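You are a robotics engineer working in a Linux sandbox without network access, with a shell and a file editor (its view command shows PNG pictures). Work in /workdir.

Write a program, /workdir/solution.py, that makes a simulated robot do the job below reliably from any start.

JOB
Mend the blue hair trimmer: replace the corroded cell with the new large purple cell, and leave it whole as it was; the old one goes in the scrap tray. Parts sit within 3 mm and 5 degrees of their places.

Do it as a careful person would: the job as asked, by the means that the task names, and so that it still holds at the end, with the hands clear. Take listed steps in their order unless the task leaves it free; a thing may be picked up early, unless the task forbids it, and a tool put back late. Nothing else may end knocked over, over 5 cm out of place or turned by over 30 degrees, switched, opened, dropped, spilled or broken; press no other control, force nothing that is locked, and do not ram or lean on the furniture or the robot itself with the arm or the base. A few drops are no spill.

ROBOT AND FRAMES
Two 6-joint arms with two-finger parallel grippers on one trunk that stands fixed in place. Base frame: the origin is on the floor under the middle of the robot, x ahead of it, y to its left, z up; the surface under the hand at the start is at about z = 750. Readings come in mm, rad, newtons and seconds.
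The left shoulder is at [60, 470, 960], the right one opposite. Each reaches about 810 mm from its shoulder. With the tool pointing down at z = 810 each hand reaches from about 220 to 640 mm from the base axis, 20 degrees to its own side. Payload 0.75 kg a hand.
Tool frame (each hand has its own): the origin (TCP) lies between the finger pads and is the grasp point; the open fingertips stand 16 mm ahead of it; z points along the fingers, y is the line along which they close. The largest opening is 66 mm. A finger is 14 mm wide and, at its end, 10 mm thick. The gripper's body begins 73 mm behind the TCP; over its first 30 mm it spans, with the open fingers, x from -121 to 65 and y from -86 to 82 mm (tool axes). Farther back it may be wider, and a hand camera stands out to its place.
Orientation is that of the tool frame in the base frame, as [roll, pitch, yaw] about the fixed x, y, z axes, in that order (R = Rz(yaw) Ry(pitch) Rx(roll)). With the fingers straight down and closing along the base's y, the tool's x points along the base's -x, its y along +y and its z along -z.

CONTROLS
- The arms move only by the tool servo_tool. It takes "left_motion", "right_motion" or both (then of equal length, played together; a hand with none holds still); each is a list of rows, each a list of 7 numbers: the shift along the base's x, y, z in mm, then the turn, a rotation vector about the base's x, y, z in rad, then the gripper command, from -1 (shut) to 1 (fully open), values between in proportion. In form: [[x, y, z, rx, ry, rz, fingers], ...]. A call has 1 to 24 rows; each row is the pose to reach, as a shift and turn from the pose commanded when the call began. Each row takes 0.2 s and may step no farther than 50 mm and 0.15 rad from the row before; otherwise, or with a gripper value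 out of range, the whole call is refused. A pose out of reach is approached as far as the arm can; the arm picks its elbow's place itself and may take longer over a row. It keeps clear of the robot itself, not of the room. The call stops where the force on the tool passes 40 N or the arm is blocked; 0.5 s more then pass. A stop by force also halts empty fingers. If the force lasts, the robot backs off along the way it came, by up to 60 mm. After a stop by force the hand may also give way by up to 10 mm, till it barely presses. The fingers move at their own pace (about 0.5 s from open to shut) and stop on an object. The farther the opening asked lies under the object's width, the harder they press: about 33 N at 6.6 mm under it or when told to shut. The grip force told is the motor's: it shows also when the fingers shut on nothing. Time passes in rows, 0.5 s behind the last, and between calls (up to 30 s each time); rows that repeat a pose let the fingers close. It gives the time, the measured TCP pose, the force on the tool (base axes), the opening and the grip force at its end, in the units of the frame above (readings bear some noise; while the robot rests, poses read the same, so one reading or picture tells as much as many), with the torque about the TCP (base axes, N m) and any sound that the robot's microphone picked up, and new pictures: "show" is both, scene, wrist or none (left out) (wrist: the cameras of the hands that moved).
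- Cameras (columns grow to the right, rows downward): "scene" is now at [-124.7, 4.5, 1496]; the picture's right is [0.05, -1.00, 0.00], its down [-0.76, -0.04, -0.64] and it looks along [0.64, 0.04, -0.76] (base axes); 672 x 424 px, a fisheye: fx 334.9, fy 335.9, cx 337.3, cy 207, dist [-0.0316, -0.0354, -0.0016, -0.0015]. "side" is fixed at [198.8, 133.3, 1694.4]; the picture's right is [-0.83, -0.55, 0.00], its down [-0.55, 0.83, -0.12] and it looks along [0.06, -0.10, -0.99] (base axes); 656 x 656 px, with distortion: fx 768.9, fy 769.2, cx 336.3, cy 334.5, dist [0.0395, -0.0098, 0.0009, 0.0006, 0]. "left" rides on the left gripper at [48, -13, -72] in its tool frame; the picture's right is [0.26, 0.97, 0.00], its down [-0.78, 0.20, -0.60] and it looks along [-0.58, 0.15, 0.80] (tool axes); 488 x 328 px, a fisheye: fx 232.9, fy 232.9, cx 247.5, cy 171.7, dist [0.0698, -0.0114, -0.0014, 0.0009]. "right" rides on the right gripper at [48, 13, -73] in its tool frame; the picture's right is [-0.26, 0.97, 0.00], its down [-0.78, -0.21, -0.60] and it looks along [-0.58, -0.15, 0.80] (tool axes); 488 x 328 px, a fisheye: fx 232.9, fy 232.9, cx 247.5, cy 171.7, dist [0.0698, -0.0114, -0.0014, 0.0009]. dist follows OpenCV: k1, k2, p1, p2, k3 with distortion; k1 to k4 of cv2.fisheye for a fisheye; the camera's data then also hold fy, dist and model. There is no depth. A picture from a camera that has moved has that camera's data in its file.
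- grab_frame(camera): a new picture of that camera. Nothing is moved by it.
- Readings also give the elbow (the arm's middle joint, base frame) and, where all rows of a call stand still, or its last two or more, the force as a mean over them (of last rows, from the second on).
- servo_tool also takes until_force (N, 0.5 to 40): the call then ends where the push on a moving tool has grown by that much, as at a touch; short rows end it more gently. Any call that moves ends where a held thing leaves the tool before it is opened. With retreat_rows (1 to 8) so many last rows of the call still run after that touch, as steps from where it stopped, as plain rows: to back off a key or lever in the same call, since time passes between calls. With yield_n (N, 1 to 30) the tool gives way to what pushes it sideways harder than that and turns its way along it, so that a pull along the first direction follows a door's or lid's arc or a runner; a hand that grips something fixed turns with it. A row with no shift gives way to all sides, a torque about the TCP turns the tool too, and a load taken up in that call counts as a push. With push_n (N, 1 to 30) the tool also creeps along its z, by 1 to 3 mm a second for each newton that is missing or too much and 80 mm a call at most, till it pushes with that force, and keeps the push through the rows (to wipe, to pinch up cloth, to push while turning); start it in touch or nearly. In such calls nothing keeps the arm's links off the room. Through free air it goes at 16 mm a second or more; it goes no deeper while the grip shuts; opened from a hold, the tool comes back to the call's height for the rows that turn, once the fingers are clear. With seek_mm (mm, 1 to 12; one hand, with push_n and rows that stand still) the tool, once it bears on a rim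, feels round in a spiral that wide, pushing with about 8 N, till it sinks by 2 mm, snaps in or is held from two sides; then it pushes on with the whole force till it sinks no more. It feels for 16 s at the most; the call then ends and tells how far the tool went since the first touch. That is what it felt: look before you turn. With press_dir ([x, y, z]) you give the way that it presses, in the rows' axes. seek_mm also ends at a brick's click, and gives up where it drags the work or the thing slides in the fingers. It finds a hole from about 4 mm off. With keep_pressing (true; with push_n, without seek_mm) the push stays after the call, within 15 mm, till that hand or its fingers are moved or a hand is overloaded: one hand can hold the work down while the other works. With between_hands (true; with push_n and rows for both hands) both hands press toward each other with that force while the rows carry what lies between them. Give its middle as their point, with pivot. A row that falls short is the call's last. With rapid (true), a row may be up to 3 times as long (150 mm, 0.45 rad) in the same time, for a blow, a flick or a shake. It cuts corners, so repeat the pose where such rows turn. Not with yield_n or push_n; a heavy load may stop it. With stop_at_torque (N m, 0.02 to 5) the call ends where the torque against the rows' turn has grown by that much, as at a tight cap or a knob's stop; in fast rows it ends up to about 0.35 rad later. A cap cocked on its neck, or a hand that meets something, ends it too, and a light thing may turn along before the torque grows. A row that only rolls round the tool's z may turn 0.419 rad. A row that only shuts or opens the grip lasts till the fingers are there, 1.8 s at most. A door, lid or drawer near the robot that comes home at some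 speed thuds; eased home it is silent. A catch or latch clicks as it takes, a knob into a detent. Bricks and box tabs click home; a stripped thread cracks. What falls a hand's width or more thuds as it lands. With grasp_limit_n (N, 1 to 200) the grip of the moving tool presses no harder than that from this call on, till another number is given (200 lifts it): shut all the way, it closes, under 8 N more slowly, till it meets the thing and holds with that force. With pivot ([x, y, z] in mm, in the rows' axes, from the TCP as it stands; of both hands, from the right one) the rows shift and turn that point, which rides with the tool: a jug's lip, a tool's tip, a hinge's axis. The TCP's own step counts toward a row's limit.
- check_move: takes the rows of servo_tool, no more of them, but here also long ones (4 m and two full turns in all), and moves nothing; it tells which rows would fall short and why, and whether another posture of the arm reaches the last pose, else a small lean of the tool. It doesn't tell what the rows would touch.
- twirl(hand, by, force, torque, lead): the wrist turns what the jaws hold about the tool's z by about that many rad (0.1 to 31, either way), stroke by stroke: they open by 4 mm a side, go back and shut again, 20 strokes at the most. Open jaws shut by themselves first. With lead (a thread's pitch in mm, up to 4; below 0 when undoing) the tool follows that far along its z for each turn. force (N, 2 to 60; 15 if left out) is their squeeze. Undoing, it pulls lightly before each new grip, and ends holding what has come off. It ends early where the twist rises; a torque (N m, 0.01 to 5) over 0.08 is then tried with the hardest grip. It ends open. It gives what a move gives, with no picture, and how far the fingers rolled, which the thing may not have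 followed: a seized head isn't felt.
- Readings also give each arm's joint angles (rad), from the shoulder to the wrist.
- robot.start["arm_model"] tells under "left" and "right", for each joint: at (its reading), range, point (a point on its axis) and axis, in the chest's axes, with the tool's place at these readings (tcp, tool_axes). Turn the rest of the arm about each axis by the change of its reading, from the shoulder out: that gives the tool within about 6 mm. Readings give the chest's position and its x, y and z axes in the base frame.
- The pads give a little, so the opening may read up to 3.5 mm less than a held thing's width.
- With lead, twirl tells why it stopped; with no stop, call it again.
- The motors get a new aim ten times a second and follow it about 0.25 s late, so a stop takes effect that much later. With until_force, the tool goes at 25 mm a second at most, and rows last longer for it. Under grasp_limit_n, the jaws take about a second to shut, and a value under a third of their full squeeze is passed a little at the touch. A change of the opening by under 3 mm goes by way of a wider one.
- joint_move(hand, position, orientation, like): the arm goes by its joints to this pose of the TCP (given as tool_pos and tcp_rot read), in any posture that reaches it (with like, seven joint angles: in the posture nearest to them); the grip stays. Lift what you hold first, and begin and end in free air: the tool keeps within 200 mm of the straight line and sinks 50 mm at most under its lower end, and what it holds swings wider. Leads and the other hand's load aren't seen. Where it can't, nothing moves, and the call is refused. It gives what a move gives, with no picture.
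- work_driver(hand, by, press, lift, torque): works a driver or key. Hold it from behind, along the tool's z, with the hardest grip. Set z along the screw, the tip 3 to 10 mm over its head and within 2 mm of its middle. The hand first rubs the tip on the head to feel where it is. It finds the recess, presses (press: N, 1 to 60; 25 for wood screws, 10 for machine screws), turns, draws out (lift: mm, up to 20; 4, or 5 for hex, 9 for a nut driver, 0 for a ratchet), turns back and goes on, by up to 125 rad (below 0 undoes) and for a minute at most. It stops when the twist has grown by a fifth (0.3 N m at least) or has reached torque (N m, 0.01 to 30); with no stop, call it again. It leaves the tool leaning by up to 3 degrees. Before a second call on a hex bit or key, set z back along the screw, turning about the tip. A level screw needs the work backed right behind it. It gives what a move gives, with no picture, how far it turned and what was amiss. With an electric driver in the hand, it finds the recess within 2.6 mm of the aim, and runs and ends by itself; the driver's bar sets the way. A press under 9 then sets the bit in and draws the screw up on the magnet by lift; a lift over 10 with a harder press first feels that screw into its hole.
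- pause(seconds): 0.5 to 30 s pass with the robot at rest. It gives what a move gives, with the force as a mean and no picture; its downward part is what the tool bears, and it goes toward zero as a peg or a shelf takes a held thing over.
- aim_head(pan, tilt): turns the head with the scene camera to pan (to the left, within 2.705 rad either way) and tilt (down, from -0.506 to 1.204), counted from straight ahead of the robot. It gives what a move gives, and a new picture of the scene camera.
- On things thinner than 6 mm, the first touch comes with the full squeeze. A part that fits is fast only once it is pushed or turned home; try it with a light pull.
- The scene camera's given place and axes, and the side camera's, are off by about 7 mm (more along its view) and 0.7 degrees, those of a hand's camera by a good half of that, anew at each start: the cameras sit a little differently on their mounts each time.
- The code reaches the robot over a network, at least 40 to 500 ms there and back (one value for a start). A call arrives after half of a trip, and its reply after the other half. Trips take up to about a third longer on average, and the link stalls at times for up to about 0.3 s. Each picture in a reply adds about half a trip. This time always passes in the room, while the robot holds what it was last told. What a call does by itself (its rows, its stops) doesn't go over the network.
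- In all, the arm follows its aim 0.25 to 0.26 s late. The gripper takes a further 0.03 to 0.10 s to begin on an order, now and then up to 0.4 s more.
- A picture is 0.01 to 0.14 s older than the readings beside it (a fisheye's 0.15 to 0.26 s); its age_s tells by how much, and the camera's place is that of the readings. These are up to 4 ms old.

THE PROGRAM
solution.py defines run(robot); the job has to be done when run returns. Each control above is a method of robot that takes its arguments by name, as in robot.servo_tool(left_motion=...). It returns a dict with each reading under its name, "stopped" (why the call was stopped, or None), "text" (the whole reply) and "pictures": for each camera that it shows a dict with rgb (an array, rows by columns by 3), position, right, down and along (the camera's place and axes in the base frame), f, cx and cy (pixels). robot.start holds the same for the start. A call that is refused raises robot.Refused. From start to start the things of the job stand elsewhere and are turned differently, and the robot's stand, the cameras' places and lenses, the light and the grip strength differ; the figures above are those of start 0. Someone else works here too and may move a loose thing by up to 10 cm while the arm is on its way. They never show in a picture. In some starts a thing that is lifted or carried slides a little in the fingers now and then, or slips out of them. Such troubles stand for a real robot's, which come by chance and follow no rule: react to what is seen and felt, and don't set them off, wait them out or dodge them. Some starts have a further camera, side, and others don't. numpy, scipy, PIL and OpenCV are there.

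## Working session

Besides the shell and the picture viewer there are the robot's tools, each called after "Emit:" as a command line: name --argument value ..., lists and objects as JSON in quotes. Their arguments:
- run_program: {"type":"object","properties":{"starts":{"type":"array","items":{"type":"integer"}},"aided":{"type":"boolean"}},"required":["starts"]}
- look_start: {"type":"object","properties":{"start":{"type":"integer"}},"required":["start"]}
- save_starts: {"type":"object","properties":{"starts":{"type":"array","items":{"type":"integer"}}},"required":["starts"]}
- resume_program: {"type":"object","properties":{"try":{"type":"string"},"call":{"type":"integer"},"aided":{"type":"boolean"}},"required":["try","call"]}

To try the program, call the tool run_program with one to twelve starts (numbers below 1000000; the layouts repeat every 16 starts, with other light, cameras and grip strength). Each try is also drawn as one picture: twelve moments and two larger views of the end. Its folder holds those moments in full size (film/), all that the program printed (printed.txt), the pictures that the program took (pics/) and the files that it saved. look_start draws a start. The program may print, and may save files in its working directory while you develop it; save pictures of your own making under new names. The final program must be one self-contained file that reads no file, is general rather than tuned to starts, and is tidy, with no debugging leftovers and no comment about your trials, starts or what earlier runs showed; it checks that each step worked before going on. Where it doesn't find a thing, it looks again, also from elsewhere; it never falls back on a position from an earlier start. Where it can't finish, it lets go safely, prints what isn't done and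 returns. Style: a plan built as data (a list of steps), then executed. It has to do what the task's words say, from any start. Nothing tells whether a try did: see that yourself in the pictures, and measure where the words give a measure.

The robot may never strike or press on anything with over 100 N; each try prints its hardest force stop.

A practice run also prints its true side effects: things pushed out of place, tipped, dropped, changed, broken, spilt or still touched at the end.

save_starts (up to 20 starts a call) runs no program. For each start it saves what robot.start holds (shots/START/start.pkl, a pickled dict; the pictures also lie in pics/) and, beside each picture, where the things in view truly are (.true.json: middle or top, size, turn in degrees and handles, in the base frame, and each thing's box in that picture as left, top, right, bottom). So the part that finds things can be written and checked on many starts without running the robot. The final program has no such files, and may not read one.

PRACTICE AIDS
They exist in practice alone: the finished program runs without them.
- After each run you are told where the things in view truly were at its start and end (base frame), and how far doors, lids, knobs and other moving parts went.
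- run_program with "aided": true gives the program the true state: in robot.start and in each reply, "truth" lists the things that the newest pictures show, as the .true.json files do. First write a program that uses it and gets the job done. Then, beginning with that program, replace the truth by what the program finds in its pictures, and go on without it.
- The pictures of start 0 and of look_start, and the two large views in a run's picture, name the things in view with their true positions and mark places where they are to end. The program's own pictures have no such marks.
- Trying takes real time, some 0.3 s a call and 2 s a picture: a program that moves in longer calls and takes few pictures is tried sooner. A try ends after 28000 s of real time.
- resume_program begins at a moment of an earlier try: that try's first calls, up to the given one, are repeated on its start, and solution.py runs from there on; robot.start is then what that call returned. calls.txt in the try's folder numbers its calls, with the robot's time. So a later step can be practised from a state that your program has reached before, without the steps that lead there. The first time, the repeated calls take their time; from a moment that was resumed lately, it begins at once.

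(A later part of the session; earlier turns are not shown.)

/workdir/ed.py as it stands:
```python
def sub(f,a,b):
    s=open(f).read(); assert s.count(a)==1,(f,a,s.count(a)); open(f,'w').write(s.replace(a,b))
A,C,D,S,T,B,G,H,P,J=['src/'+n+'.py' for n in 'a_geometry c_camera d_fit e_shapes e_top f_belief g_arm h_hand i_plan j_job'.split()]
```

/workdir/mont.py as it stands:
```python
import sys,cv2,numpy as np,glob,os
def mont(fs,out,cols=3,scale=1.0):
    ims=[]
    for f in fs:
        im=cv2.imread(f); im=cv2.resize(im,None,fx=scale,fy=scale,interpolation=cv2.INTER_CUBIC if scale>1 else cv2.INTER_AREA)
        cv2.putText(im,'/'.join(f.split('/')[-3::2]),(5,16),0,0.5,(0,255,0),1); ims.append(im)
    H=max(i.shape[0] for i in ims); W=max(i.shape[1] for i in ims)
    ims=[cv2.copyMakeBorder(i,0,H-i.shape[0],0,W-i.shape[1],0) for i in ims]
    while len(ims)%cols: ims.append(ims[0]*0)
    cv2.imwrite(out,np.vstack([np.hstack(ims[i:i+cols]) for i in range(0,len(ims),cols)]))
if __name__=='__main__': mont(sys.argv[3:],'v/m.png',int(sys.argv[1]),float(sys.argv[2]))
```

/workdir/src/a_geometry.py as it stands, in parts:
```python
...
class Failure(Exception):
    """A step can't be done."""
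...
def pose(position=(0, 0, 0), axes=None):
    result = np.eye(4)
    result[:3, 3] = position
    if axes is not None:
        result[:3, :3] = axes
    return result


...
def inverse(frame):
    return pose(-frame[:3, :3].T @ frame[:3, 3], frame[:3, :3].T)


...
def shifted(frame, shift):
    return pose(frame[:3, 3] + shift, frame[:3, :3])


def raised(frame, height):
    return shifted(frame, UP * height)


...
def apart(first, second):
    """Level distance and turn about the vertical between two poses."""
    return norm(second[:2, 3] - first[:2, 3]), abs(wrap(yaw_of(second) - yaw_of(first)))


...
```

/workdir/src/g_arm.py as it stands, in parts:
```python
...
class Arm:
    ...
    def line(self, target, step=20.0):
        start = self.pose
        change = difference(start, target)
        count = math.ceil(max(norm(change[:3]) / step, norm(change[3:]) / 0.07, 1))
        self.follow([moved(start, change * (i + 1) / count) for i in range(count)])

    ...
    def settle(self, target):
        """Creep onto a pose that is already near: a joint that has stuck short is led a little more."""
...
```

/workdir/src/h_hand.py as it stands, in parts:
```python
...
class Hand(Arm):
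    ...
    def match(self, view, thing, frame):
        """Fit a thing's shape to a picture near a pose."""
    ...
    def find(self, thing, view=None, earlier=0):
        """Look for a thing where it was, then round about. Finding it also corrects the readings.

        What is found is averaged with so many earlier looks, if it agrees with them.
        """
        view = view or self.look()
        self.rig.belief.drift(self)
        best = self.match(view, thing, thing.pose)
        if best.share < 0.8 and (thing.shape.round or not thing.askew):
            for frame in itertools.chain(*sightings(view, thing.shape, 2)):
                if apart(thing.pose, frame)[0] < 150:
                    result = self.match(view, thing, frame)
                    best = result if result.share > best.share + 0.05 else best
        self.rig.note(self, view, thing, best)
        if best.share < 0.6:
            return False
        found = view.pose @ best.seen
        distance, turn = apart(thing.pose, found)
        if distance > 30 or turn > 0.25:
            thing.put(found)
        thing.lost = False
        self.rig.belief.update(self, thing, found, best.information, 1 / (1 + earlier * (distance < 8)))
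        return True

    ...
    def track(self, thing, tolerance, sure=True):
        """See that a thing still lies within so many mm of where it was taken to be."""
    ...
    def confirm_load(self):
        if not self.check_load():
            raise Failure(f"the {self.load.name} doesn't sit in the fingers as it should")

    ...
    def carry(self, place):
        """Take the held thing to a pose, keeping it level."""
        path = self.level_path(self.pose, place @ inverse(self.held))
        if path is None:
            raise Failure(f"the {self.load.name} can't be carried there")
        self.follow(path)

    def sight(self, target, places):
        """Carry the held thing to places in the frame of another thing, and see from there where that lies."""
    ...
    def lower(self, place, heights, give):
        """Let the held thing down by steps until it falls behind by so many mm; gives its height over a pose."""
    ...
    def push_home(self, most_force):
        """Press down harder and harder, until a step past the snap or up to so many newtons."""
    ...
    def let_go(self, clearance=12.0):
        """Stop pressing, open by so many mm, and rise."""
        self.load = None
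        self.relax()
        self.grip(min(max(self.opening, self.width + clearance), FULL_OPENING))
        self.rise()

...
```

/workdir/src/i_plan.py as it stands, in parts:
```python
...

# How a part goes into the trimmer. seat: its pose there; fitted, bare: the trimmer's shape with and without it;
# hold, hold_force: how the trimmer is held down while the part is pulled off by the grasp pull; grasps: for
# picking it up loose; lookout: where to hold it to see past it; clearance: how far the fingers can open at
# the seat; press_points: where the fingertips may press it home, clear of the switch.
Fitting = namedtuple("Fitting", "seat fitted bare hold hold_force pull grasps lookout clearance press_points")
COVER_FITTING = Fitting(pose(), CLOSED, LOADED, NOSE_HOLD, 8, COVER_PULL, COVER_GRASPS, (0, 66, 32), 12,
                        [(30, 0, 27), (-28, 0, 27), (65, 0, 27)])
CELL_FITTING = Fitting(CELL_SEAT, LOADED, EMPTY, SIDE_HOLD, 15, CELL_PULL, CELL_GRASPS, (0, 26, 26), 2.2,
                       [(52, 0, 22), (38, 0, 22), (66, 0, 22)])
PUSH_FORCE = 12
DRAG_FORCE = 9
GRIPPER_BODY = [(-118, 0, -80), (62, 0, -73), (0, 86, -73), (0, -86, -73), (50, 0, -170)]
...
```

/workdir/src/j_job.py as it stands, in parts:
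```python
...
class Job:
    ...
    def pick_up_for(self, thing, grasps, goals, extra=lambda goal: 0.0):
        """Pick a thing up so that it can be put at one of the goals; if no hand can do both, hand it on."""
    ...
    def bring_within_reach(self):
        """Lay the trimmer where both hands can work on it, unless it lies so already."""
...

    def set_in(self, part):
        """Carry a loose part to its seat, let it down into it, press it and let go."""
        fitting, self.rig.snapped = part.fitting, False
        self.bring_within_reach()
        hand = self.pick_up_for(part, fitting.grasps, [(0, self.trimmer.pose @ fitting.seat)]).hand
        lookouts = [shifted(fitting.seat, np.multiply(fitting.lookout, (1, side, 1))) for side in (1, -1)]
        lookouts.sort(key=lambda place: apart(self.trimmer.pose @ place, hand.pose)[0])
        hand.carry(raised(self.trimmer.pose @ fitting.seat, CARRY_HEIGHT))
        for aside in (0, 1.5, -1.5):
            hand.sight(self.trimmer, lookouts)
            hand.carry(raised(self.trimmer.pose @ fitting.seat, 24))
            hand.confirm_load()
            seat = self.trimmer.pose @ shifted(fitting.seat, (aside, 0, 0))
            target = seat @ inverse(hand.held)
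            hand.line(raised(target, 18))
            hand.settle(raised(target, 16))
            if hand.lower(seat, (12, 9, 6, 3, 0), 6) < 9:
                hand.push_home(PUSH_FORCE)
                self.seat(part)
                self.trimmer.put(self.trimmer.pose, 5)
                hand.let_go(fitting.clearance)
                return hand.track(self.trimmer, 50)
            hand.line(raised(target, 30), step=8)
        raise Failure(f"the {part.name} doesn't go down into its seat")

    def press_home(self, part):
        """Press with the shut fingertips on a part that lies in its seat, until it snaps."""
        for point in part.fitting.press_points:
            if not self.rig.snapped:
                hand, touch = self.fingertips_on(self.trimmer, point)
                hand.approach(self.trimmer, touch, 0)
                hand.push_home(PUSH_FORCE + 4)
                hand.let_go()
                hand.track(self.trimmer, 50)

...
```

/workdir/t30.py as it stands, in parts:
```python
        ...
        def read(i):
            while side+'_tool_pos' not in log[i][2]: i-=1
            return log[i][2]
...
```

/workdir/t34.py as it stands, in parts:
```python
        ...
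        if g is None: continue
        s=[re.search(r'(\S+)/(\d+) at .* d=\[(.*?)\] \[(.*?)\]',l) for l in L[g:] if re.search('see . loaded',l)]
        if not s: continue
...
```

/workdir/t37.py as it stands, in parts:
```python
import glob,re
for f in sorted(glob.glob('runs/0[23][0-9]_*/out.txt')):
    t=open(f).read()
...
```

```bash
cd /workdir && grep -E "see .* d=\[[^]]*\] \[[^]]* -?1[2-8][0-9]\.[0-9 ]\]" runs/0[23][0-9]_*/out.txt | sed 's/runs\///; s/\/out.txt//; s/ err.*//; s/ at .* d=/ d=/' | awk -F_ '$1>=27' | cut -c1-110 | head -30
```

```text
035_start59:[297] see l closed 0.83/57 d=[ 22.3 305.2 -26.6] [  -0.1    3.  -165.9]
039_start57:[296] see r closed 0.80/133 d=[32.4  0.4  2.8] [  9.4  -0.8 178.2]
039_start57:[359] see r closed 0.70/106 d=[ 15.4   7.  -10.1] [ -3.3  17.1 179.1]
```

```bash
cd /workdir && cat > /tmp/e1.py <<'EOF'
from ed import *
sub(H,'''                if apart(thing.pose, frame)[0] < 150:
                    result = self.match(view, thing, frame)
                    best = result if result.share > best.share + 0.05 else best
''','''                distance, turn = apart(thing.pose, frame)
                if distance < 150:
                    result = self.match(view, thing, frame)
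                    best = result if result.share > best.share + (0.05 if turn < 1.5 else 0.18) else best
''')
s=open(J).read()
a=s.index('    def set_in('); b=s.index('    def press_home(')
new='''    def offer(self, hand, part, aside):
        """Let a held part down onto its seat, aimed a little aside, and press it; False if it stays high."""
        seat = part.fitting.seat
        lookouts = [shifted(seat, np.multiply(part.fitting.lookout, (1, side, 1))) for side in (1, -1)]
        lookouts.sort(key=lambda place: apart(self.trimmer.pose @ place, hand.pose)[0])
        hand.carry(raised(self.trimmer.pose @ seat, CARRY_HEIGHT))
        hand.sight(self.trimmer, lookouts)
        hand.carry(raised(self.trimmer.pose @ seat, 24))
        hand.confirm_load()
        aim = self.trimmer.pose @ shifted(seat, aside)
        hand.line(raised(aim @ inverse(hand.held), 18))
        hand.settle(raised(aim @ inverse(hand.held), 16))
        if hand.lower(aim, (12, 9, 6, 3, 0), 6) > 9:
            return False
        hand.push_home(PUSH_FORCE)
        return True

    def set_in(self, part):
        """Carry a loose part to its seat, press it in and let go.

        If it stays high, it is offered a little along the trimmer; if it doesn't snap, a little across.
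        """
        fitting, self.rig.snapped = part.fitting, False
        self.bring_within_reach()
        hand = self.pick_up_for(part, fitting.grasps, [(0, self.trimmer.pose @ fitting.seat)]).hand
        along, across = [1.5, -1.5], list(fitting.shifts)
        down = self.offer(hand, part, (0, 0, 0))
        while not down or (across and not self.rig.snapped):
            hand.line(raised(hand.pose, 25), step=8)
            if not down and not along:
                raise Failure(f"the {part.name} doesn't go down into its seat")
            down = self.offer(hand, part, (0, across.pop(0), 0) if down else (along.pop(0), 0, 0))
        self.seat(part)
        self.trimmer.put(self.trimmer.pose, 5)
        hand.let_go(fitting.clearance)
        hand.track(self.trimmer, 50)

'''
open(J,'w').write(s[:a]+new+s[b:])
s=open(P).read()
a=s.index('# How a part goes into'); b=s.index('PUSH_FORCE =')
new='''# How a part goes into the trimmer. seat: its pose there; fitted, bare: the trimmer's shape with and without it;
# hold, hold_force: how the trimmer is held down while the part is pulled off by the grasp pull; grasps: for
# picking it up loose; lookout: where to hold it to see past it; shifts: sideways, to try if it doesn't snap;
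# clearance: how far the fingers can open at the seat; press_points: where the fingertips may press it home,
# clear of the switch.
Fitting = namedtuple("Fitting", "seat fitted bare hold hold_force pull grasps lookout shifts clearance press_points")
COVER_FITTING = Fitting(pose(), CLOSED, LOADED, NOSE_HOLD, 8, COVER_PULL, COVER_GRASPS, (0, 66, 32), (1.5, -1.5, 0),
                        12, [(30, 0, 27), (-28, 0, 27), (65, 0, 27)])
CELL_FITTING = Fitting(CELL_SEAT, LOADED, EMPTY, SIDE_HOLD, 15, CELL_PULL, CELL_GRASPS, (0, 26, 26), (),
                       2.2, [(52, 0, 22), (38, 0, 22), (66, 0, 22)])
'''
open(P,'w').write(s[:a]+new+s[b:])
EOF
PYTHONPATH=/workdir python /tmp/e1.py; cp -r src bak/src_1640; grep -n "see r loaded" runs/039_*/out.txt | awk '{print $5}' | cut -d/ -f1 | sort | uniq -c | head -12 | tr '\n' ' '; grep -B8 "didn't close" runs/039_start58/out.txt | cut -c1-170
```

```text
      2 0.58       1 0.59       1 0.62       1 0.66       3 0.67       3 0.69       2 0.70       2 0.71       3 0.72       4 0.73       5 0.74       2 0.75 [534] see l closed 0.70/94 at [357.   17.1 747.7] -102.7 d=[ 0.7 -1.5 -2.3] [-2.2  0.6 -0.9] err=[ 5.6 -3.4  0.3] [-1.7  3.   5.3]
[537] at grasp l t=888.2 e=[-0.7  0.3 -0.2] [ 0.1  0.1 -0. ] F=[-0.1 -0.6  1.4] w=66.4 m=0.41
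[538] gripped l t=889.8 e=[-0.3  1.2 -0.7] [ 0.3  0.1 -0.2] F=[0.7 0.6 3.1] w=40.9 m=0.41
[541] see r closed 0.74/105 at [354.6  30.7 759.9] -100.2 d=[-12.2  -6.4   9.9] [ 0.4 -2.5  2.1] err=[-7.2 -0.  -8.9] [1.5 1.  2.1]
[543] see r closed 0.78/131 at [352.6  21.2 734.4] -101.6 d=[  7.1  -1.7 -15.6] [-0.3  3.  -0.9] err=[ -6.   -5.  -19.3] [3.1 1.3 1.8]
[549] see r closed 0.81/157 at [357.   18.4 752.8] -101.0 d=[0.7 4.7 2.8] [ 2.  -0.9  0.4] err=[-5.  -2.6 -5.1] [0.5 2.4 1.8]
[551] at grasp r t=917.2 e=[-0.  -0.3 -0.2] [0.  0.1 0.3] F=[ 4.3 -3.2  1.1] w=66.2 m=0.27
[552] gripped r t=919.1 e=[ -7.9 -11.8   5.4] [-0.2  0.5  1.1] F=[ 2.2 -3.6  5.2] w=0.0 m=0.28
Trouble: the fingers didn't close on the trimmer
```

```bash
cd /workdir && grep -E "see . loaded 0.(5|6[0-6])" runs/039_*/out.txt | sed 's/runs\///; s/\/out.txt//; s/ err.*//; s/ at .* d=/ d=/'; fs=$(grep -E "see . loaded 0.(5|6[0-2])" runs/039_*/out.txt | sed -E 's/(.*)\/out.txt:\[([0-9]+)\].*/\1 \2/' | while read d n; do printf "%s/ov/%03d_loaded.jpg " $d $n; done); python mont.py 2 0.85 $fs
```

```text
039_start51:[523] see r loaded 0.66/131 d=[ 0.  -4.4 -0.8] [ 0.5  0.4 -1. ]
039_start59:[112] see r loaded 0.62/138 d=[ 2.7 -1.3  5.4] [-0.  -2.4  0.7]
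039_start59:[211] see r loaded 0.58/133 d=[ 3.  -5.6 -0.2] [-2.8  0.4 -0.6]
039_start59:[328] see r loaded 0.59/135 d=[ 0.9 -6.  -0.6] [ 0.4  0.2 -0.3]
039_start59:[421] see r loaded 0.58/128 d=[ 4.  -7.1 -0.1] [ 0.4  0.2 -1.1]
039_start59:[567] see l loaded 0.65/119 d=[-2.8 -0.2 -1.8] [ 0.6 -0.2 -0.5]
```

View /workdir/v/m.png

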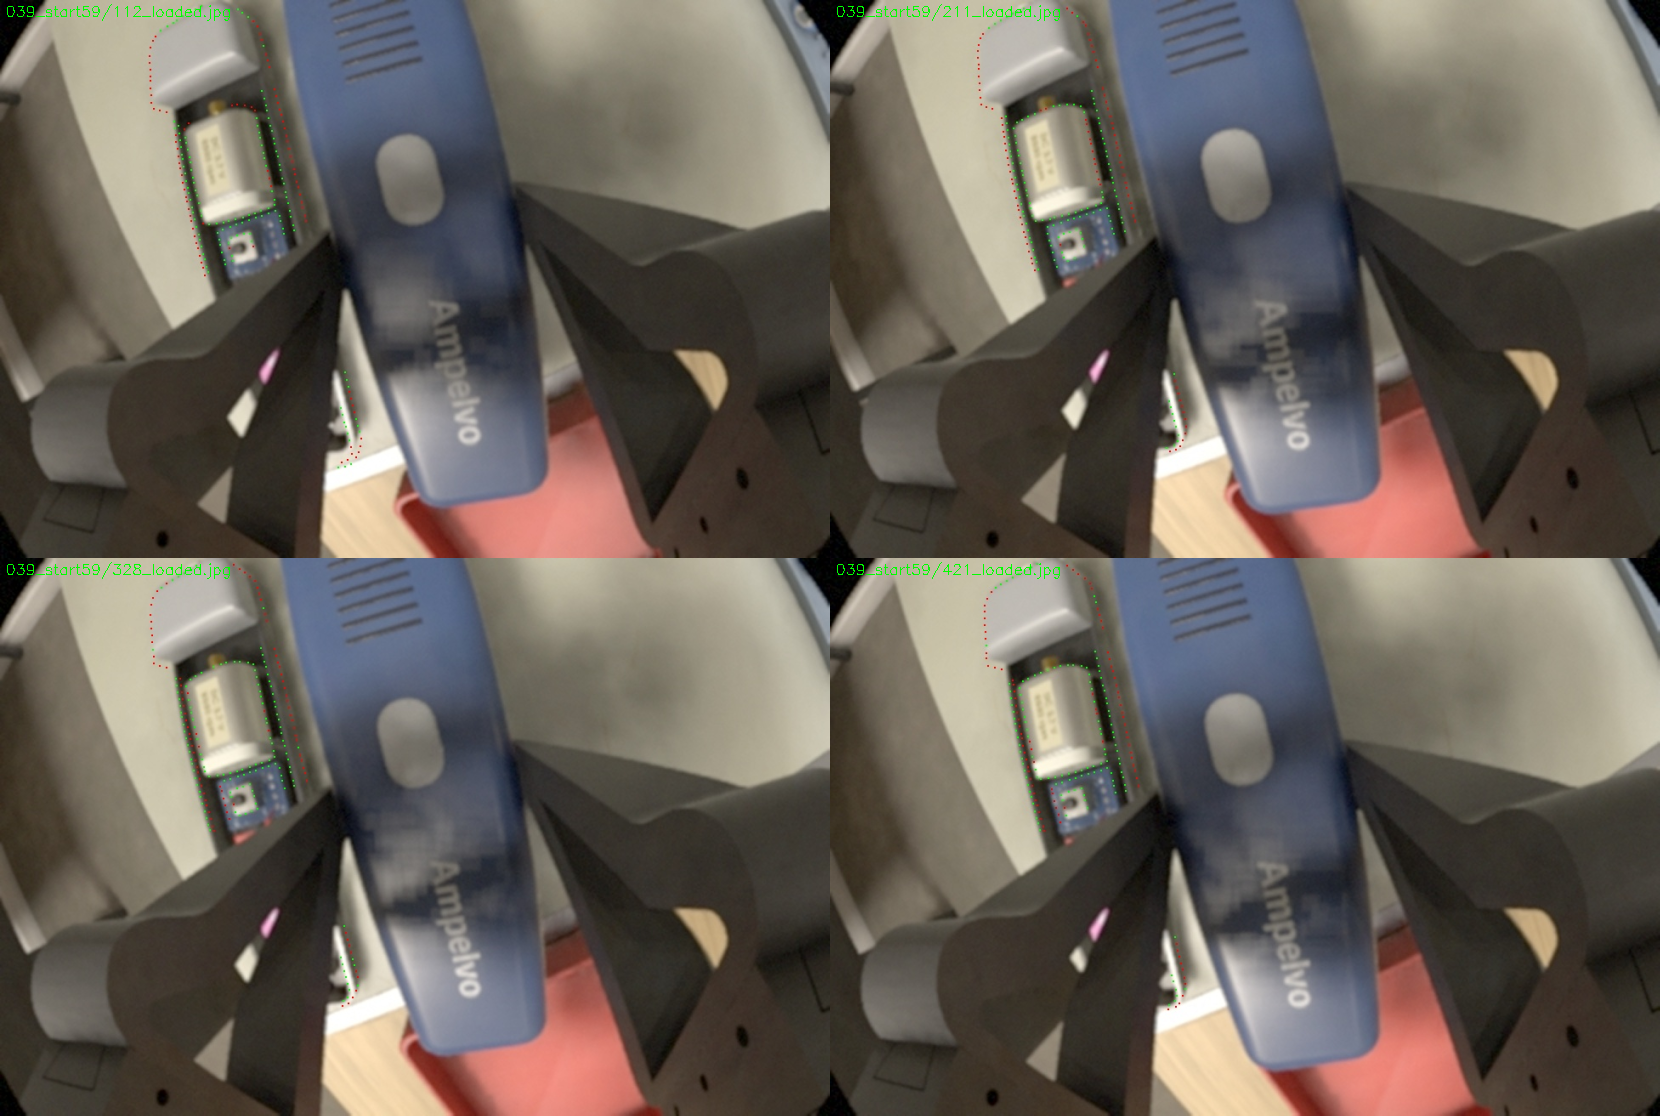

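```bash
cd /workdir && ls && wc -l src/*.py && cat header.txt && cat devsol.py && cat solution.py
```

```text
__pycache__
bak
build.py
cal.py
cams.pkl
data.py
dev.py
devsol.py
ed.py
final.py
g.sh
header.txt
kin.py
lib.py
mont.py
opar.pkl
opar2.pkl
opar3.pkl
par.pkl
par2.pkl
pics
runs
seen.pkl
shots
shp.py
solution.py
src
start0
studies_h.pkl
t1.py
t10.py
t11.py
t12.py
t13.py
t14.py
t15.py
t16.py
t17.py
t18.py
t19.py
t2.py
t20.py
t21.py
t22.py
t3.py
t30.py
t31.py
t32.py
t33.py
t34.py
t35.py
t36.py
t37.py
t38.py
t39.py
t4.py
t40.py
t41.py
t5.py
t6.py
t7.py
t8.py
t9.py
tools_list.py
tr.py
v
  178 src/a_geometry.py
   44 src/c_camera.py
  151 src/d_fit.py
  159 src/e_shapes.py
  179 src/e_top.py
   77 src/f_belief.py
  147 src/g_arm.py
  320 src/h_hand.py
  137 src/i_plan.py
  448 src/j_job.py
 1840 total
"""Replace the corroded cell of the blue hair trimmer with the new purple one.

The head camera tells roughly where things lie. The hands' cameras then fit edge models to them, which
also corrects the arms' readings. The job is the list PLAN at the end of this file.
"""
import sys; sys.path.insert(0,'/workdir')
import dev
run=dev.harness(dev.job_run)
import sys; sys.path.insert(0,'/workdir')
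import dev
run=dev.harness(dev.drill_fit)
```

```bash
cd /workdir && cat src/j_job.py
```

```text
# ---------------------------------------------------------------- the job

HEAD_AIMS = [(0.1, 0.95), (0.55, 0.9), (-0.45, 0.9)]
ATTEMPTS = 9


class Part(Thing):
    """A thing that has a seat in the trimmer."""

    def __init__(self, belief, name, shape, fitting, seated):
        super().__init__(belief, name, shape)
        self.fitting, self.seated = fitting, seated


class Job:
    def __init__(self, robot):
        self.rig = Rig(robot)
        self.hands = self.left, self.right = self.rig.hands
        belief = self.rig.belief
        self.trimmer = Thing(belief, "trimmer", CLOSED)
        self.tray = Thing(belief, "scrap tray", scrap_tray())
        self.cover = Part(belief, "cover", COVER, COVER_FITTING, True)
        self.old_cell = Part(belief, "corroded cell", loose_cell("pink"), CELL_FITTING, True)
        self.new_cell = Part(belief, "new cell", loose_cell("purple"), CELL_FITTING, False)
        self.things = [self.trimmer, self.tray, self.cover, self.old_cell, self.new_cell]
        self.head_error = np.zeros(3)
        self.bare = self.home = None

    # ---- finding things

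    def head_view(self, pan, tilt):
        self.park()
        self.rig.call("aim_head", pan=pan, tilt=tilt)
        view = self.rig.picture("scene")
        view.pose = shifted(view.pose, self.head_error)
        return view

    def viewpoints(self):
        """Pictures of the bench from the head, then from the hands held high over it."""
        for pan, tilt in HEAD_AIMS:
            yield self.head_view(pan, tilt)
        for hand, outward in zip(self.hands, (1, -1)):
            for x, y in ((300, 120), (300, 340), (450, 300), (420, 160)):
                self.work_with(hand).hover(tool_pose((x, y * outward, BENCH_Z + 190), 0, 0.3))
                yield hand.look()

    def look_at(self, thing):
        """Hold a hand's camera close above a thing; gives the hand, or None if neither gets there."""
        place = (*transform(thing.pose, thing.shape.middle)[:2], BENCH_Z + 105 + 20 * thing.askew)
        options = [(hand, tool_pose(place, yaw_of(thing.pose) + heading, lean), 0.15 * abs(math.sin(heading)))
                   for hand in self.hands for heading in np.radians([0, 90, 180, 270]) for lean in (0.3, 0.6)]
        hand, tool, _ = max(options, key=lambda option: min(option[0].margin(option[1]), 0.3)
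                            - apart(option[0].pose, option[1])[0] / 5000 - option[2] * thing.askew)
        if hand.margin(tool) < 0:
            return None
        self.work_with(hand).hover(tool)
        return hand

    def examine(self, thing):
        """Look at a thing from close above; False if it isn't there."""
        hand = self.look_at(thing)
        if not hand or not thing.askew or thing.shape.colour != "blue":
            return bool(hand) and hand.find(thing)
        for frame in self.likely_places(hand.look(), thing)[:1]:
            thing.put(frame)
            return (self.look_at(thing) or hand).study(thing)
        return False

    def likely_places(self, view, thing):
        """Where a picture shows a thing's colours within reach, on the open bench rather than in the clutter."""
        openness = cv2.blur(np.float32(self.bare), (81, 81))
        return [frame for frame, _ in sightings(view, thing.shape) if at_points(openness, frame[:3, 3]) > 0.25
                and any(norm(frame[:2, 3] - hand.kinematics.shoulder[:2]) < 700 for hand in self.hands)]

    def hunt(self, thing, views):
        """Follow up what the pictures show of a thing, until a hand's camera has it."""
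        last = thing.pose
        for view in views:
            for frame in self.likely_places(view, thing):
                if thing.shape.colour != "grey" or apart(last, frame)[0] < 200:
                    thing.put(frame)
                    if self.examine(thing):
                        return
        thing.pose, thing.lost = last, True
        raise Failure(f"the {thing.name} is nowhere to be seen")

    def need(self, *things):
        """Find those of the things that have been lost, and see how they lie."""
        for thing in things:
            if thing.lost:
                thing.askew |= isinstance(thing, Part)
                if thing.shape is UPTURNED:
                    thing.shape = COVER
                if thing.pose is None or not self.examine(thing):
                    self.hunt(thing, self.viewpoints())
                if thing.askew:
                    self.see_how_it_lies(thing)

    def see_how_it_lies(self, thing):
        """A fallen thing may lie flat on the bench, in its seat, or askew on something; the cover on its back, too."""
        if thing is self.cover and thing.pose[2, 2] < 0:
            thing.shape = UPTURNED
            thing.put(thing.pose @ UPTURN, 5)
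        gaps = self.room(thing).free[footprint(thing)]
        if gaps.size and gaps.mean() > 0 and tilt_of(thing.shape, thing.pose) < (0.35 if gaps.min() > 0 else 0.13):
            thing.askew = False
            thing.put(thing.pose, 5)
        elif isinstance(thing, Part) and thing.shape is not UPTURNED:
            miss = inverse(self.trimmer.pose @ thing.fitting.seat) @ thing.pose
            if norm(miss[:2, 3]) < 8 and miss[2, 3] < 8 and miss[0, 0] > 0.99 and tilt_of(thing.shape, miss) < 0.13:
                self.seat(thing)

    def seat(self, part):
        part.seated, part.pose, part.askew, self.trimmer.shape = True, None, False, part.fitting.fitted

    def room(self, without=None):
        things = [thing for thing in self.things if thing is not without and thing.pose is not None]
        return Room(self.bare, things, self.rig.taken, self.rig.snags)

    def spots(self, thing, near):
        return list(self.room(thing).spots(thing.shape, near, None if thing is self.trimmer else self.trimmer))

    # ---- moving things

    def park(self):
        for hand in self.hands:
            hand.park()

    def work_with(self, hand):
        """Get the other hand out of the way."""
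        self.hands[hand is self.left].park()
        return hand

    def fingertips_on(self, thing, point):
        """The best hand, and its pose in a thing's frame, for coming down on a point with the shut fingertips."""
        touches = [Grasp(fingertips_at((0, 0, 0), heading, lean), 0, 0, cost) for heading, lean, cost in LEANS]
        place = pose(transform(thing.pose, point), rotation(UP * yaw_of(thing.pose)))
        cost, hand, _, tool = min(ways_to_take(self.hands, place, touches, self.room(thing)), key=lambda way: way[0])
        if cost == math.inf:
            thing.lost = True
            raise Failure(f"no hand gets at the {thing.name}")
        return self.work_with(hand), inverse(thing.pose) @ tool

    def drag_clear(self, thing):
        """Make room for the fingers round a thing. A cell is drawn lengthwise, so that it doesn't roll."""
        outline, free = transform(thing.pose, thing.shape.hull), self.room(thing).free
        ways = [length * rotation(UP * (yaw_of(thing.pose) + turn))[:, 0] for length in (20, 35, 50, 70, 90)
                for turn in np.radians(range(0, 360, 180 if thing.shape.round else 30))]
        way = max(ways, key=lambda way: min(at_points(free, outline + way).min(), 25) - norm(way) / 10)
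        point = (0, 0, 9) if thing.shape.round else (24, 0, 14 if thing.shape is UPTURNED else 27)
        hand, touch = self.fingertips_on(thing, point)
        hand.shove(thing, touch, way, DRAG_FORCE)

    def topple(self, cover):
        """Push the upper edge of a steeply leaning cover away from what it leans on, so that it comes to lie flat."""
        outward = -np.sign(cover.pose[2, 1]) * rotation(UP * yaw_of(cover.pose))[:, 1]
        middle, top = transform(cover.pose, COVER.middle), transform(cover.pose, COVER.hull)[:, 2].max()
        start = np.r_[(middle - 42 * outward)[:2], max(top - 11, BENCH_Z + 30)]
        hand, touch = self.fingertips_on(cover, transform(inverse(cover.pose), start))
        hand.shove(cover, touch, 48 * outward, 0)

    def turn_over(self, cover):
        """Turn over a cover that lies on its back; if there is no room for that, take it elsewhere first."""
        room = self.room(cover)

        def awkwardness(frame):
            return min(cost for cost, *_ in ways_to_take(self.hands, frame, OVERTURNING_GRASPS, room))

        if cover.askew or awkwardness(cover.pose) > 3:
            self.move(cover, COVER_GRASPS, self.spots(cover, cover.pose)[::3], lambda spot: 5 * awkwardness(spot))
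        if cover.shape is UPTURNED and not cover.askew:
            self.move(cover, OVERTURNING_GRASPS, self.spots(cover, cover.pose @ pose(2 * COVER.middle, TOOL_DOWN))[::3])

    def pick_up_for(self, thing, grasps, goals, extra=lambda goal: 0.0):
        """Pick a thing up so that it can be put at one of the goals; if no hand can do both, hand it on."""
        room = self.room(thing)

        def transfer_from(frame, extra=lambda goal: 0.0):
            usable = [grasp for grasp in grasps if thing.askew or thing.shape.round or not grasp.roll]
            return cheapest_transfer(ways_to_take(self.hands, frame, usable, room), goals, room, extra)

        transfer = transfer_from(thing.pose, extra)
        if transfer.hand is None and len(goals) < 20:
            self.move(thing, grasps, self.spots(thing, goals[0][1])[::7], lambda spot: transfer_from(spot).cost)
            transfer = transfer_from(thing.pose)
        if transfer.hand is None:
            thing.lost = True
            raise Failure(f"no hand can move the {thing.name} as is needed")
        if blocks(thing.pose @ transfer.grasp.aim, transfer.grasp.opening, room):
            self.drag_clear(thing)
            raise Failure(f"there was no room for the fingers round the {thing.name}")
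        self.rig.tell(transfer.hand, "plan", transfer)
        self.work_with(transfer.hand).pick_up(thing, transfer.grasp)
        return transfer

    def move(self, thing, grasps, goals, extra=lambda goal: 0.0):
        transfer = self.pick_up_for(thing, grasps, goals, extra)
        transfer.hand.put_down(transfer.goal)
        self.need(thing)

    def lay_aside(self, part):
        """See that a part, unless it sits in the trimmer, lies level and the right way up, clear of the trimmer."""
        for _ in range(ATTEMPTS):
            self.need(part)
            if part.seated:
                return
            if part is self.cover and abs(part.pose[2, 1]) > 0.55:
                self.topple(part)
            elif part.shape is UPTURNED:
                self.turn_over(part)
            elif part.askew or (footprint(part, 23) & footprint(self.trimmer)).any():
                self.move(part, part.fitting.grasps, self.spots(part, part.pose)[::3])
            else:
                return
        raise Failure(f"the {part.name} won't lie flat")

    def onward(self, hand, goals):
        """The best of the goals for what a hand holds."""
        transfer = cheapest_transfer(way_held(hand), goals, self.room())
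        if transfer.hand is None:
            raise Failure(f"the {hand.side} hand can't take the {hand.load.name} where it has to go")
        self.rig.tell(hand, "plan", transfer)
        return transfer

    def set_aside(self, hand):
        """Put what a hand holds on a free part of the bench."""
        hand.put_down(self.onward(hand, self.spots(hand.load, hand.pose @ hand.held)).goal)

    def bring_within_reach(self):
        """Lay the trimmer where both hands can work on it, unless it lies so already."""
        room = self.room(self.trimmer)
        grasps = [(self.left, NOSE_HOLD), (self.right, COVER_PULL), (self.left, SIDE_HOLD), (self.right, CELL_PULL)]

        def awkwardness(frame, least_margin=0.08):
            total = 0.0
            for hand, grasp in grasps if self.cover.seated else grasps[2:]:
                if total < math.inf:
                    tool = frame @ grasp.frame
                    total += strain(hand, tool, least_margin) + crowding(tool, grasp.opening, room)
            return total

        if self.trimmer.askew or awkwardness(self.trimmer.pose, 0.04) > 25:
            self.move(self.trimmer, TRIMMER_GRASPS, self.spots(self.trimmer, self.trimmer.pose), awkwardness)

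    def pull_off(self, part):
        """The left hand holds the trimmer down; the right one pulls a part off it and keeps it."""
        fitting = part.fitting
        self.bring_within_reach()
        self.work_with(self.left).take(self.trimmer, fitting.hold)
        self.left.press(fitting.hold_force)
        self.right.take(self.trimmer, fitting.pull)
        start, held_at = self.right.pose, self.left.pose
        self.right.adopt(part, fitting.pull._replace(frame=inverse(fitting.seat) @ fitting.pull.frame))
        part.seated, self.trimmer.shape = False, fitting.bare
        for height in (5, 10, 16, 24, CARRY_HEIGHT):
            self.right.line(raised(start, height), step=8)
            self.rig.tell(self.right, f"pull {height}", start)
        parting = (self.right.pose - start)[2, 3] - (self.left.pose - held_at)[2, 3]
        if parting < 20 or self.left.width < fitting.hold.width - 6:
            self.right.line(start, step=8)
            self.right.load = None
            self.seat(part)
            raise Failure(f"the {part.name} doesn't come off")
        self.rig.snapped = False
        self.left.let_go()
        self.left.park()
        self.right.confirm_load()

    def fetch(self, part, goals):
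        """Get a part into a hand, off the trimmer or from where it lies. `goals` gives where it may go."""
        if not part.seated:
            return self.pick_up_for(part, part.fitting.grasps, goals())
        self.pull_off(part)
        return self.onward(self.right, goals())

    def offer(self, hand, part, aside):
        """Let a held part down onto its seat, aimed a little aside, and press it; False if it stays high."""
        seat = part.fitting.seat
        lookouts = [shifted(seat, np.multiply(part.fitting.lookout, (1, side, 1))) for side in (1, -1)]
        lookouts.sort(key=lambda place: apart(self.trimmer.pose @ place, hand.pose)[0])
        hand.carry(raised(self.trimmer.pose @ seat, CARRY_HEIGHT))
        hand.sight(self.trimmer, lookouts)
        hand.carry(raised(self.trimmer.pose @ seat, 24))
        hand.confirm_load()
        aim = self.trimmer.pose @ shifted(seat, aside)
        hand.line(raised(aim @ inverse(hand.held), 18))
        hand.settle(raised(aim @ inverse(hand.held), 16))
        if hand.lower(aim, (12, 9, 6, 3, 0), 6) > 9:
            return False
        hand.push_home(PUSH_FORCE)
        return True

    def set_in(self, part):
        """Carry a loose part to its seat, press it in and let go.

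        If it stays high, it is offered a little along the trimmer; if it doesn't snap, a little across.
        """
        fitting, self.rig.snapped = part.fitting, False
        self.bring_within_reach()
        hand = self.pick_up_for(part, fitting.grasps, [(0, self.trimmer.pose @ fitting.seat)]).hand
        along, across = [1.5, -1.5], list(fitting.shifts)
        down = self.offer(hand, part, (0, 0, 0))
        while not down or (across and not self.rig.snapped):
            hand.line(raised(hand.pose, 25), step=8)
            if not down and not along:
                raise Failure(f"the {part.name} doesn't go down into its seat")
            down = self.offer(hand, part, (0, across.pop(0), 0) if down else (along.pop(0), 0, 0))
        self.seat(part)
        self.trimmer.put(self.trimmer.pose, 5)
        hand.let_go(fitting.clearance)
        hand.track(self.trimmer, 50)

    def press_home(self, part):
        """Press with the shut fingertips on a part that lies in its seat, until it snaps."""
        for point in part.fitting.press_points:
            if not self.rig.snapped:
                hand, touch = self.fingertips_on(self.trimmer, point)
                hand.approach(self.trimmer, touch, 0)
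                hand.push_home(PUSH_FORCE + 4)
                hand.let_go()
                hand.track(self.trimmer, 50)

    def install(self, part):
        """Snap a part into the trimmer. One that won't snap is taken out again for a fresh try."""
        self.lay_aside(part)
        self.need(self.trimmer)
        if not part.seated:
            self.set_in(part)
        self.press_home(part)
        if not self.rig.snapped:
            self.pull_off(part)
            raise Failure(f"the {part.name} doesn't snap in")

    # ---- steps

    def survey(self):
        view = self.head_view(*HEAD_AIMS[0])
        self.bare = bare_bench(view)
        self.hunt(self.trimmer, itertools.chain([view], self.viewpoints()))
        for frame, _ in sightings(view, CLOSED):
            if apart(frame, self.trimmer.pose)[0] < 35:
                self.head_error += self.trimmer.pose[:3, 3] - frame[:3, 3]
                view.pose = shifted(view.pose, self.trimmer.pose[:3, 3] - frame[:3, 3])
        self.bare = bare_bench(view)
        for thing in (self.new_cell, self.tray):
            seen = self.likely_places(view, thing)
            if seen:
                thing.put(seen[0])
            else:
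                self.hunt(thing, self.viewpoints())
        for thing in (self.trimmer, self.new_cell, self.tray):
            self.bare |= footprint(thing, 15)
        self.home = self.trimmer.pose

    def take_cover_off(self):
        cover = self.cover
        self.lay_aside(cover)
        if cover.seated:
            self.need(self.trimmer)
            self.pull_off(cover)
            self.set_aside(self.right)
            self.lay_aside(cover)

    def scrapped(self):
        if self.old_cell.pose is None:
            return False
        place = inverse(self.tray.pose) @ self.old_cell.pose
        return covered(place[:3, 3], -50, 50, 38) and place[2, 3] < 24

    def scrap_old_cell(self):
        self.need(self.old_cell, self.tray, self.trimmer)
        if self.scrapped():
            return
        places = [(abs(math.sin(yaw)) * 3, flat_pose(0, 0, yaw, 13)) for yaw in np.radians(range(0, 360, 20))]
        transfer = self.fetch(self.old_cell, lambda: [(cost, self.tray.pose @ place) for cost, place in places])
        place = inverse(self.tray.pose) @ transfer.goal
        transfer.hand.sight(self.tray, [raised(place, CARRY_HEIGHT + 10)])
        transfer.hand.set_down(self.tray.pose @ place, askew=True)
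        self.need(self.old_cell)
        if not self.scrapped():
            raise Failure("the corroded cell missed the scrap tray")

    def fit_new_cell(self):
        self.install(self.new_cell)

    def put_cover_on(self):
        self.install(self.cover)

    def put_trimmer_back(self):
        self.need(self.trimmer)
        distance, turn = apart(self.home, self.trimmer.pose)
        if distance > 20 or turn > 0.17 or self.trimmer.askew:
            self.move(self.trimmer, TRIMMER_GRASPS, [(0, self.home)])

    # ---- trouble

    def clear_hands(self):
        """Set down what is still held, let go and park."""
        for hand in self.hands:
            if hand.load and hand.width < EMPTY_WIDTH:
                thing, place = hand.load, hand.pose @ hand.held
                thing.askew = thing.lost = True
                thing.put(flat_pose(*place[:2, 3], yaw_of(place), thing.shape.rest_z + 6))
                hand.load = None
            if not hand.load and not hand.parked:
                hand.let_go(CELL_FITTING.clearance)
                hand.park()
        for hand in self.hands:
            if hand.load:
                hand.relax()
                hand.rise()
                self.set_aside(hand)
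        self.park()

    def attempt(self, step):
        """Do a step, recovering from trouble and trying again; False if it can't be done."""
        for attempt in range(ATTEMPTS):
            try:
                if attempt:
                    self.clear_hands()
                step(self)
                return True
            except (Failure, self.rig.robot.Refused) as failure:
                print(f"Trouble: {failure}")
        return False


PLAN = [
    ("find the trimmer, the new cell and the scrap tray", Job.survey),
    ("take the cover off", Job.take_cover_off),
    ("put the corroded cell in the scrap tray", Job.scrap_old_cell),
    ("fit the new cell", Job.fit_new_cell),
    ("put the cover back on", Job.put_cover_on),
    ("put the trimmer back where it lay", Job.put_trimmer_back),
    ("take the hands clear", Job.park),
]


def run(robot):
    job = Job(robot)
    for index, (name, step) in enumerate(PLAN):
        if not job.attempt(step):
            job.attempt(Job.clear_hands)
            print("Not done: " + "; ".join(name for name, _ in PLAN[index:]))
            return
    print("Done: the trimmer has its new cell and is closed; the corroded cell is in the scrap tray.")
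```

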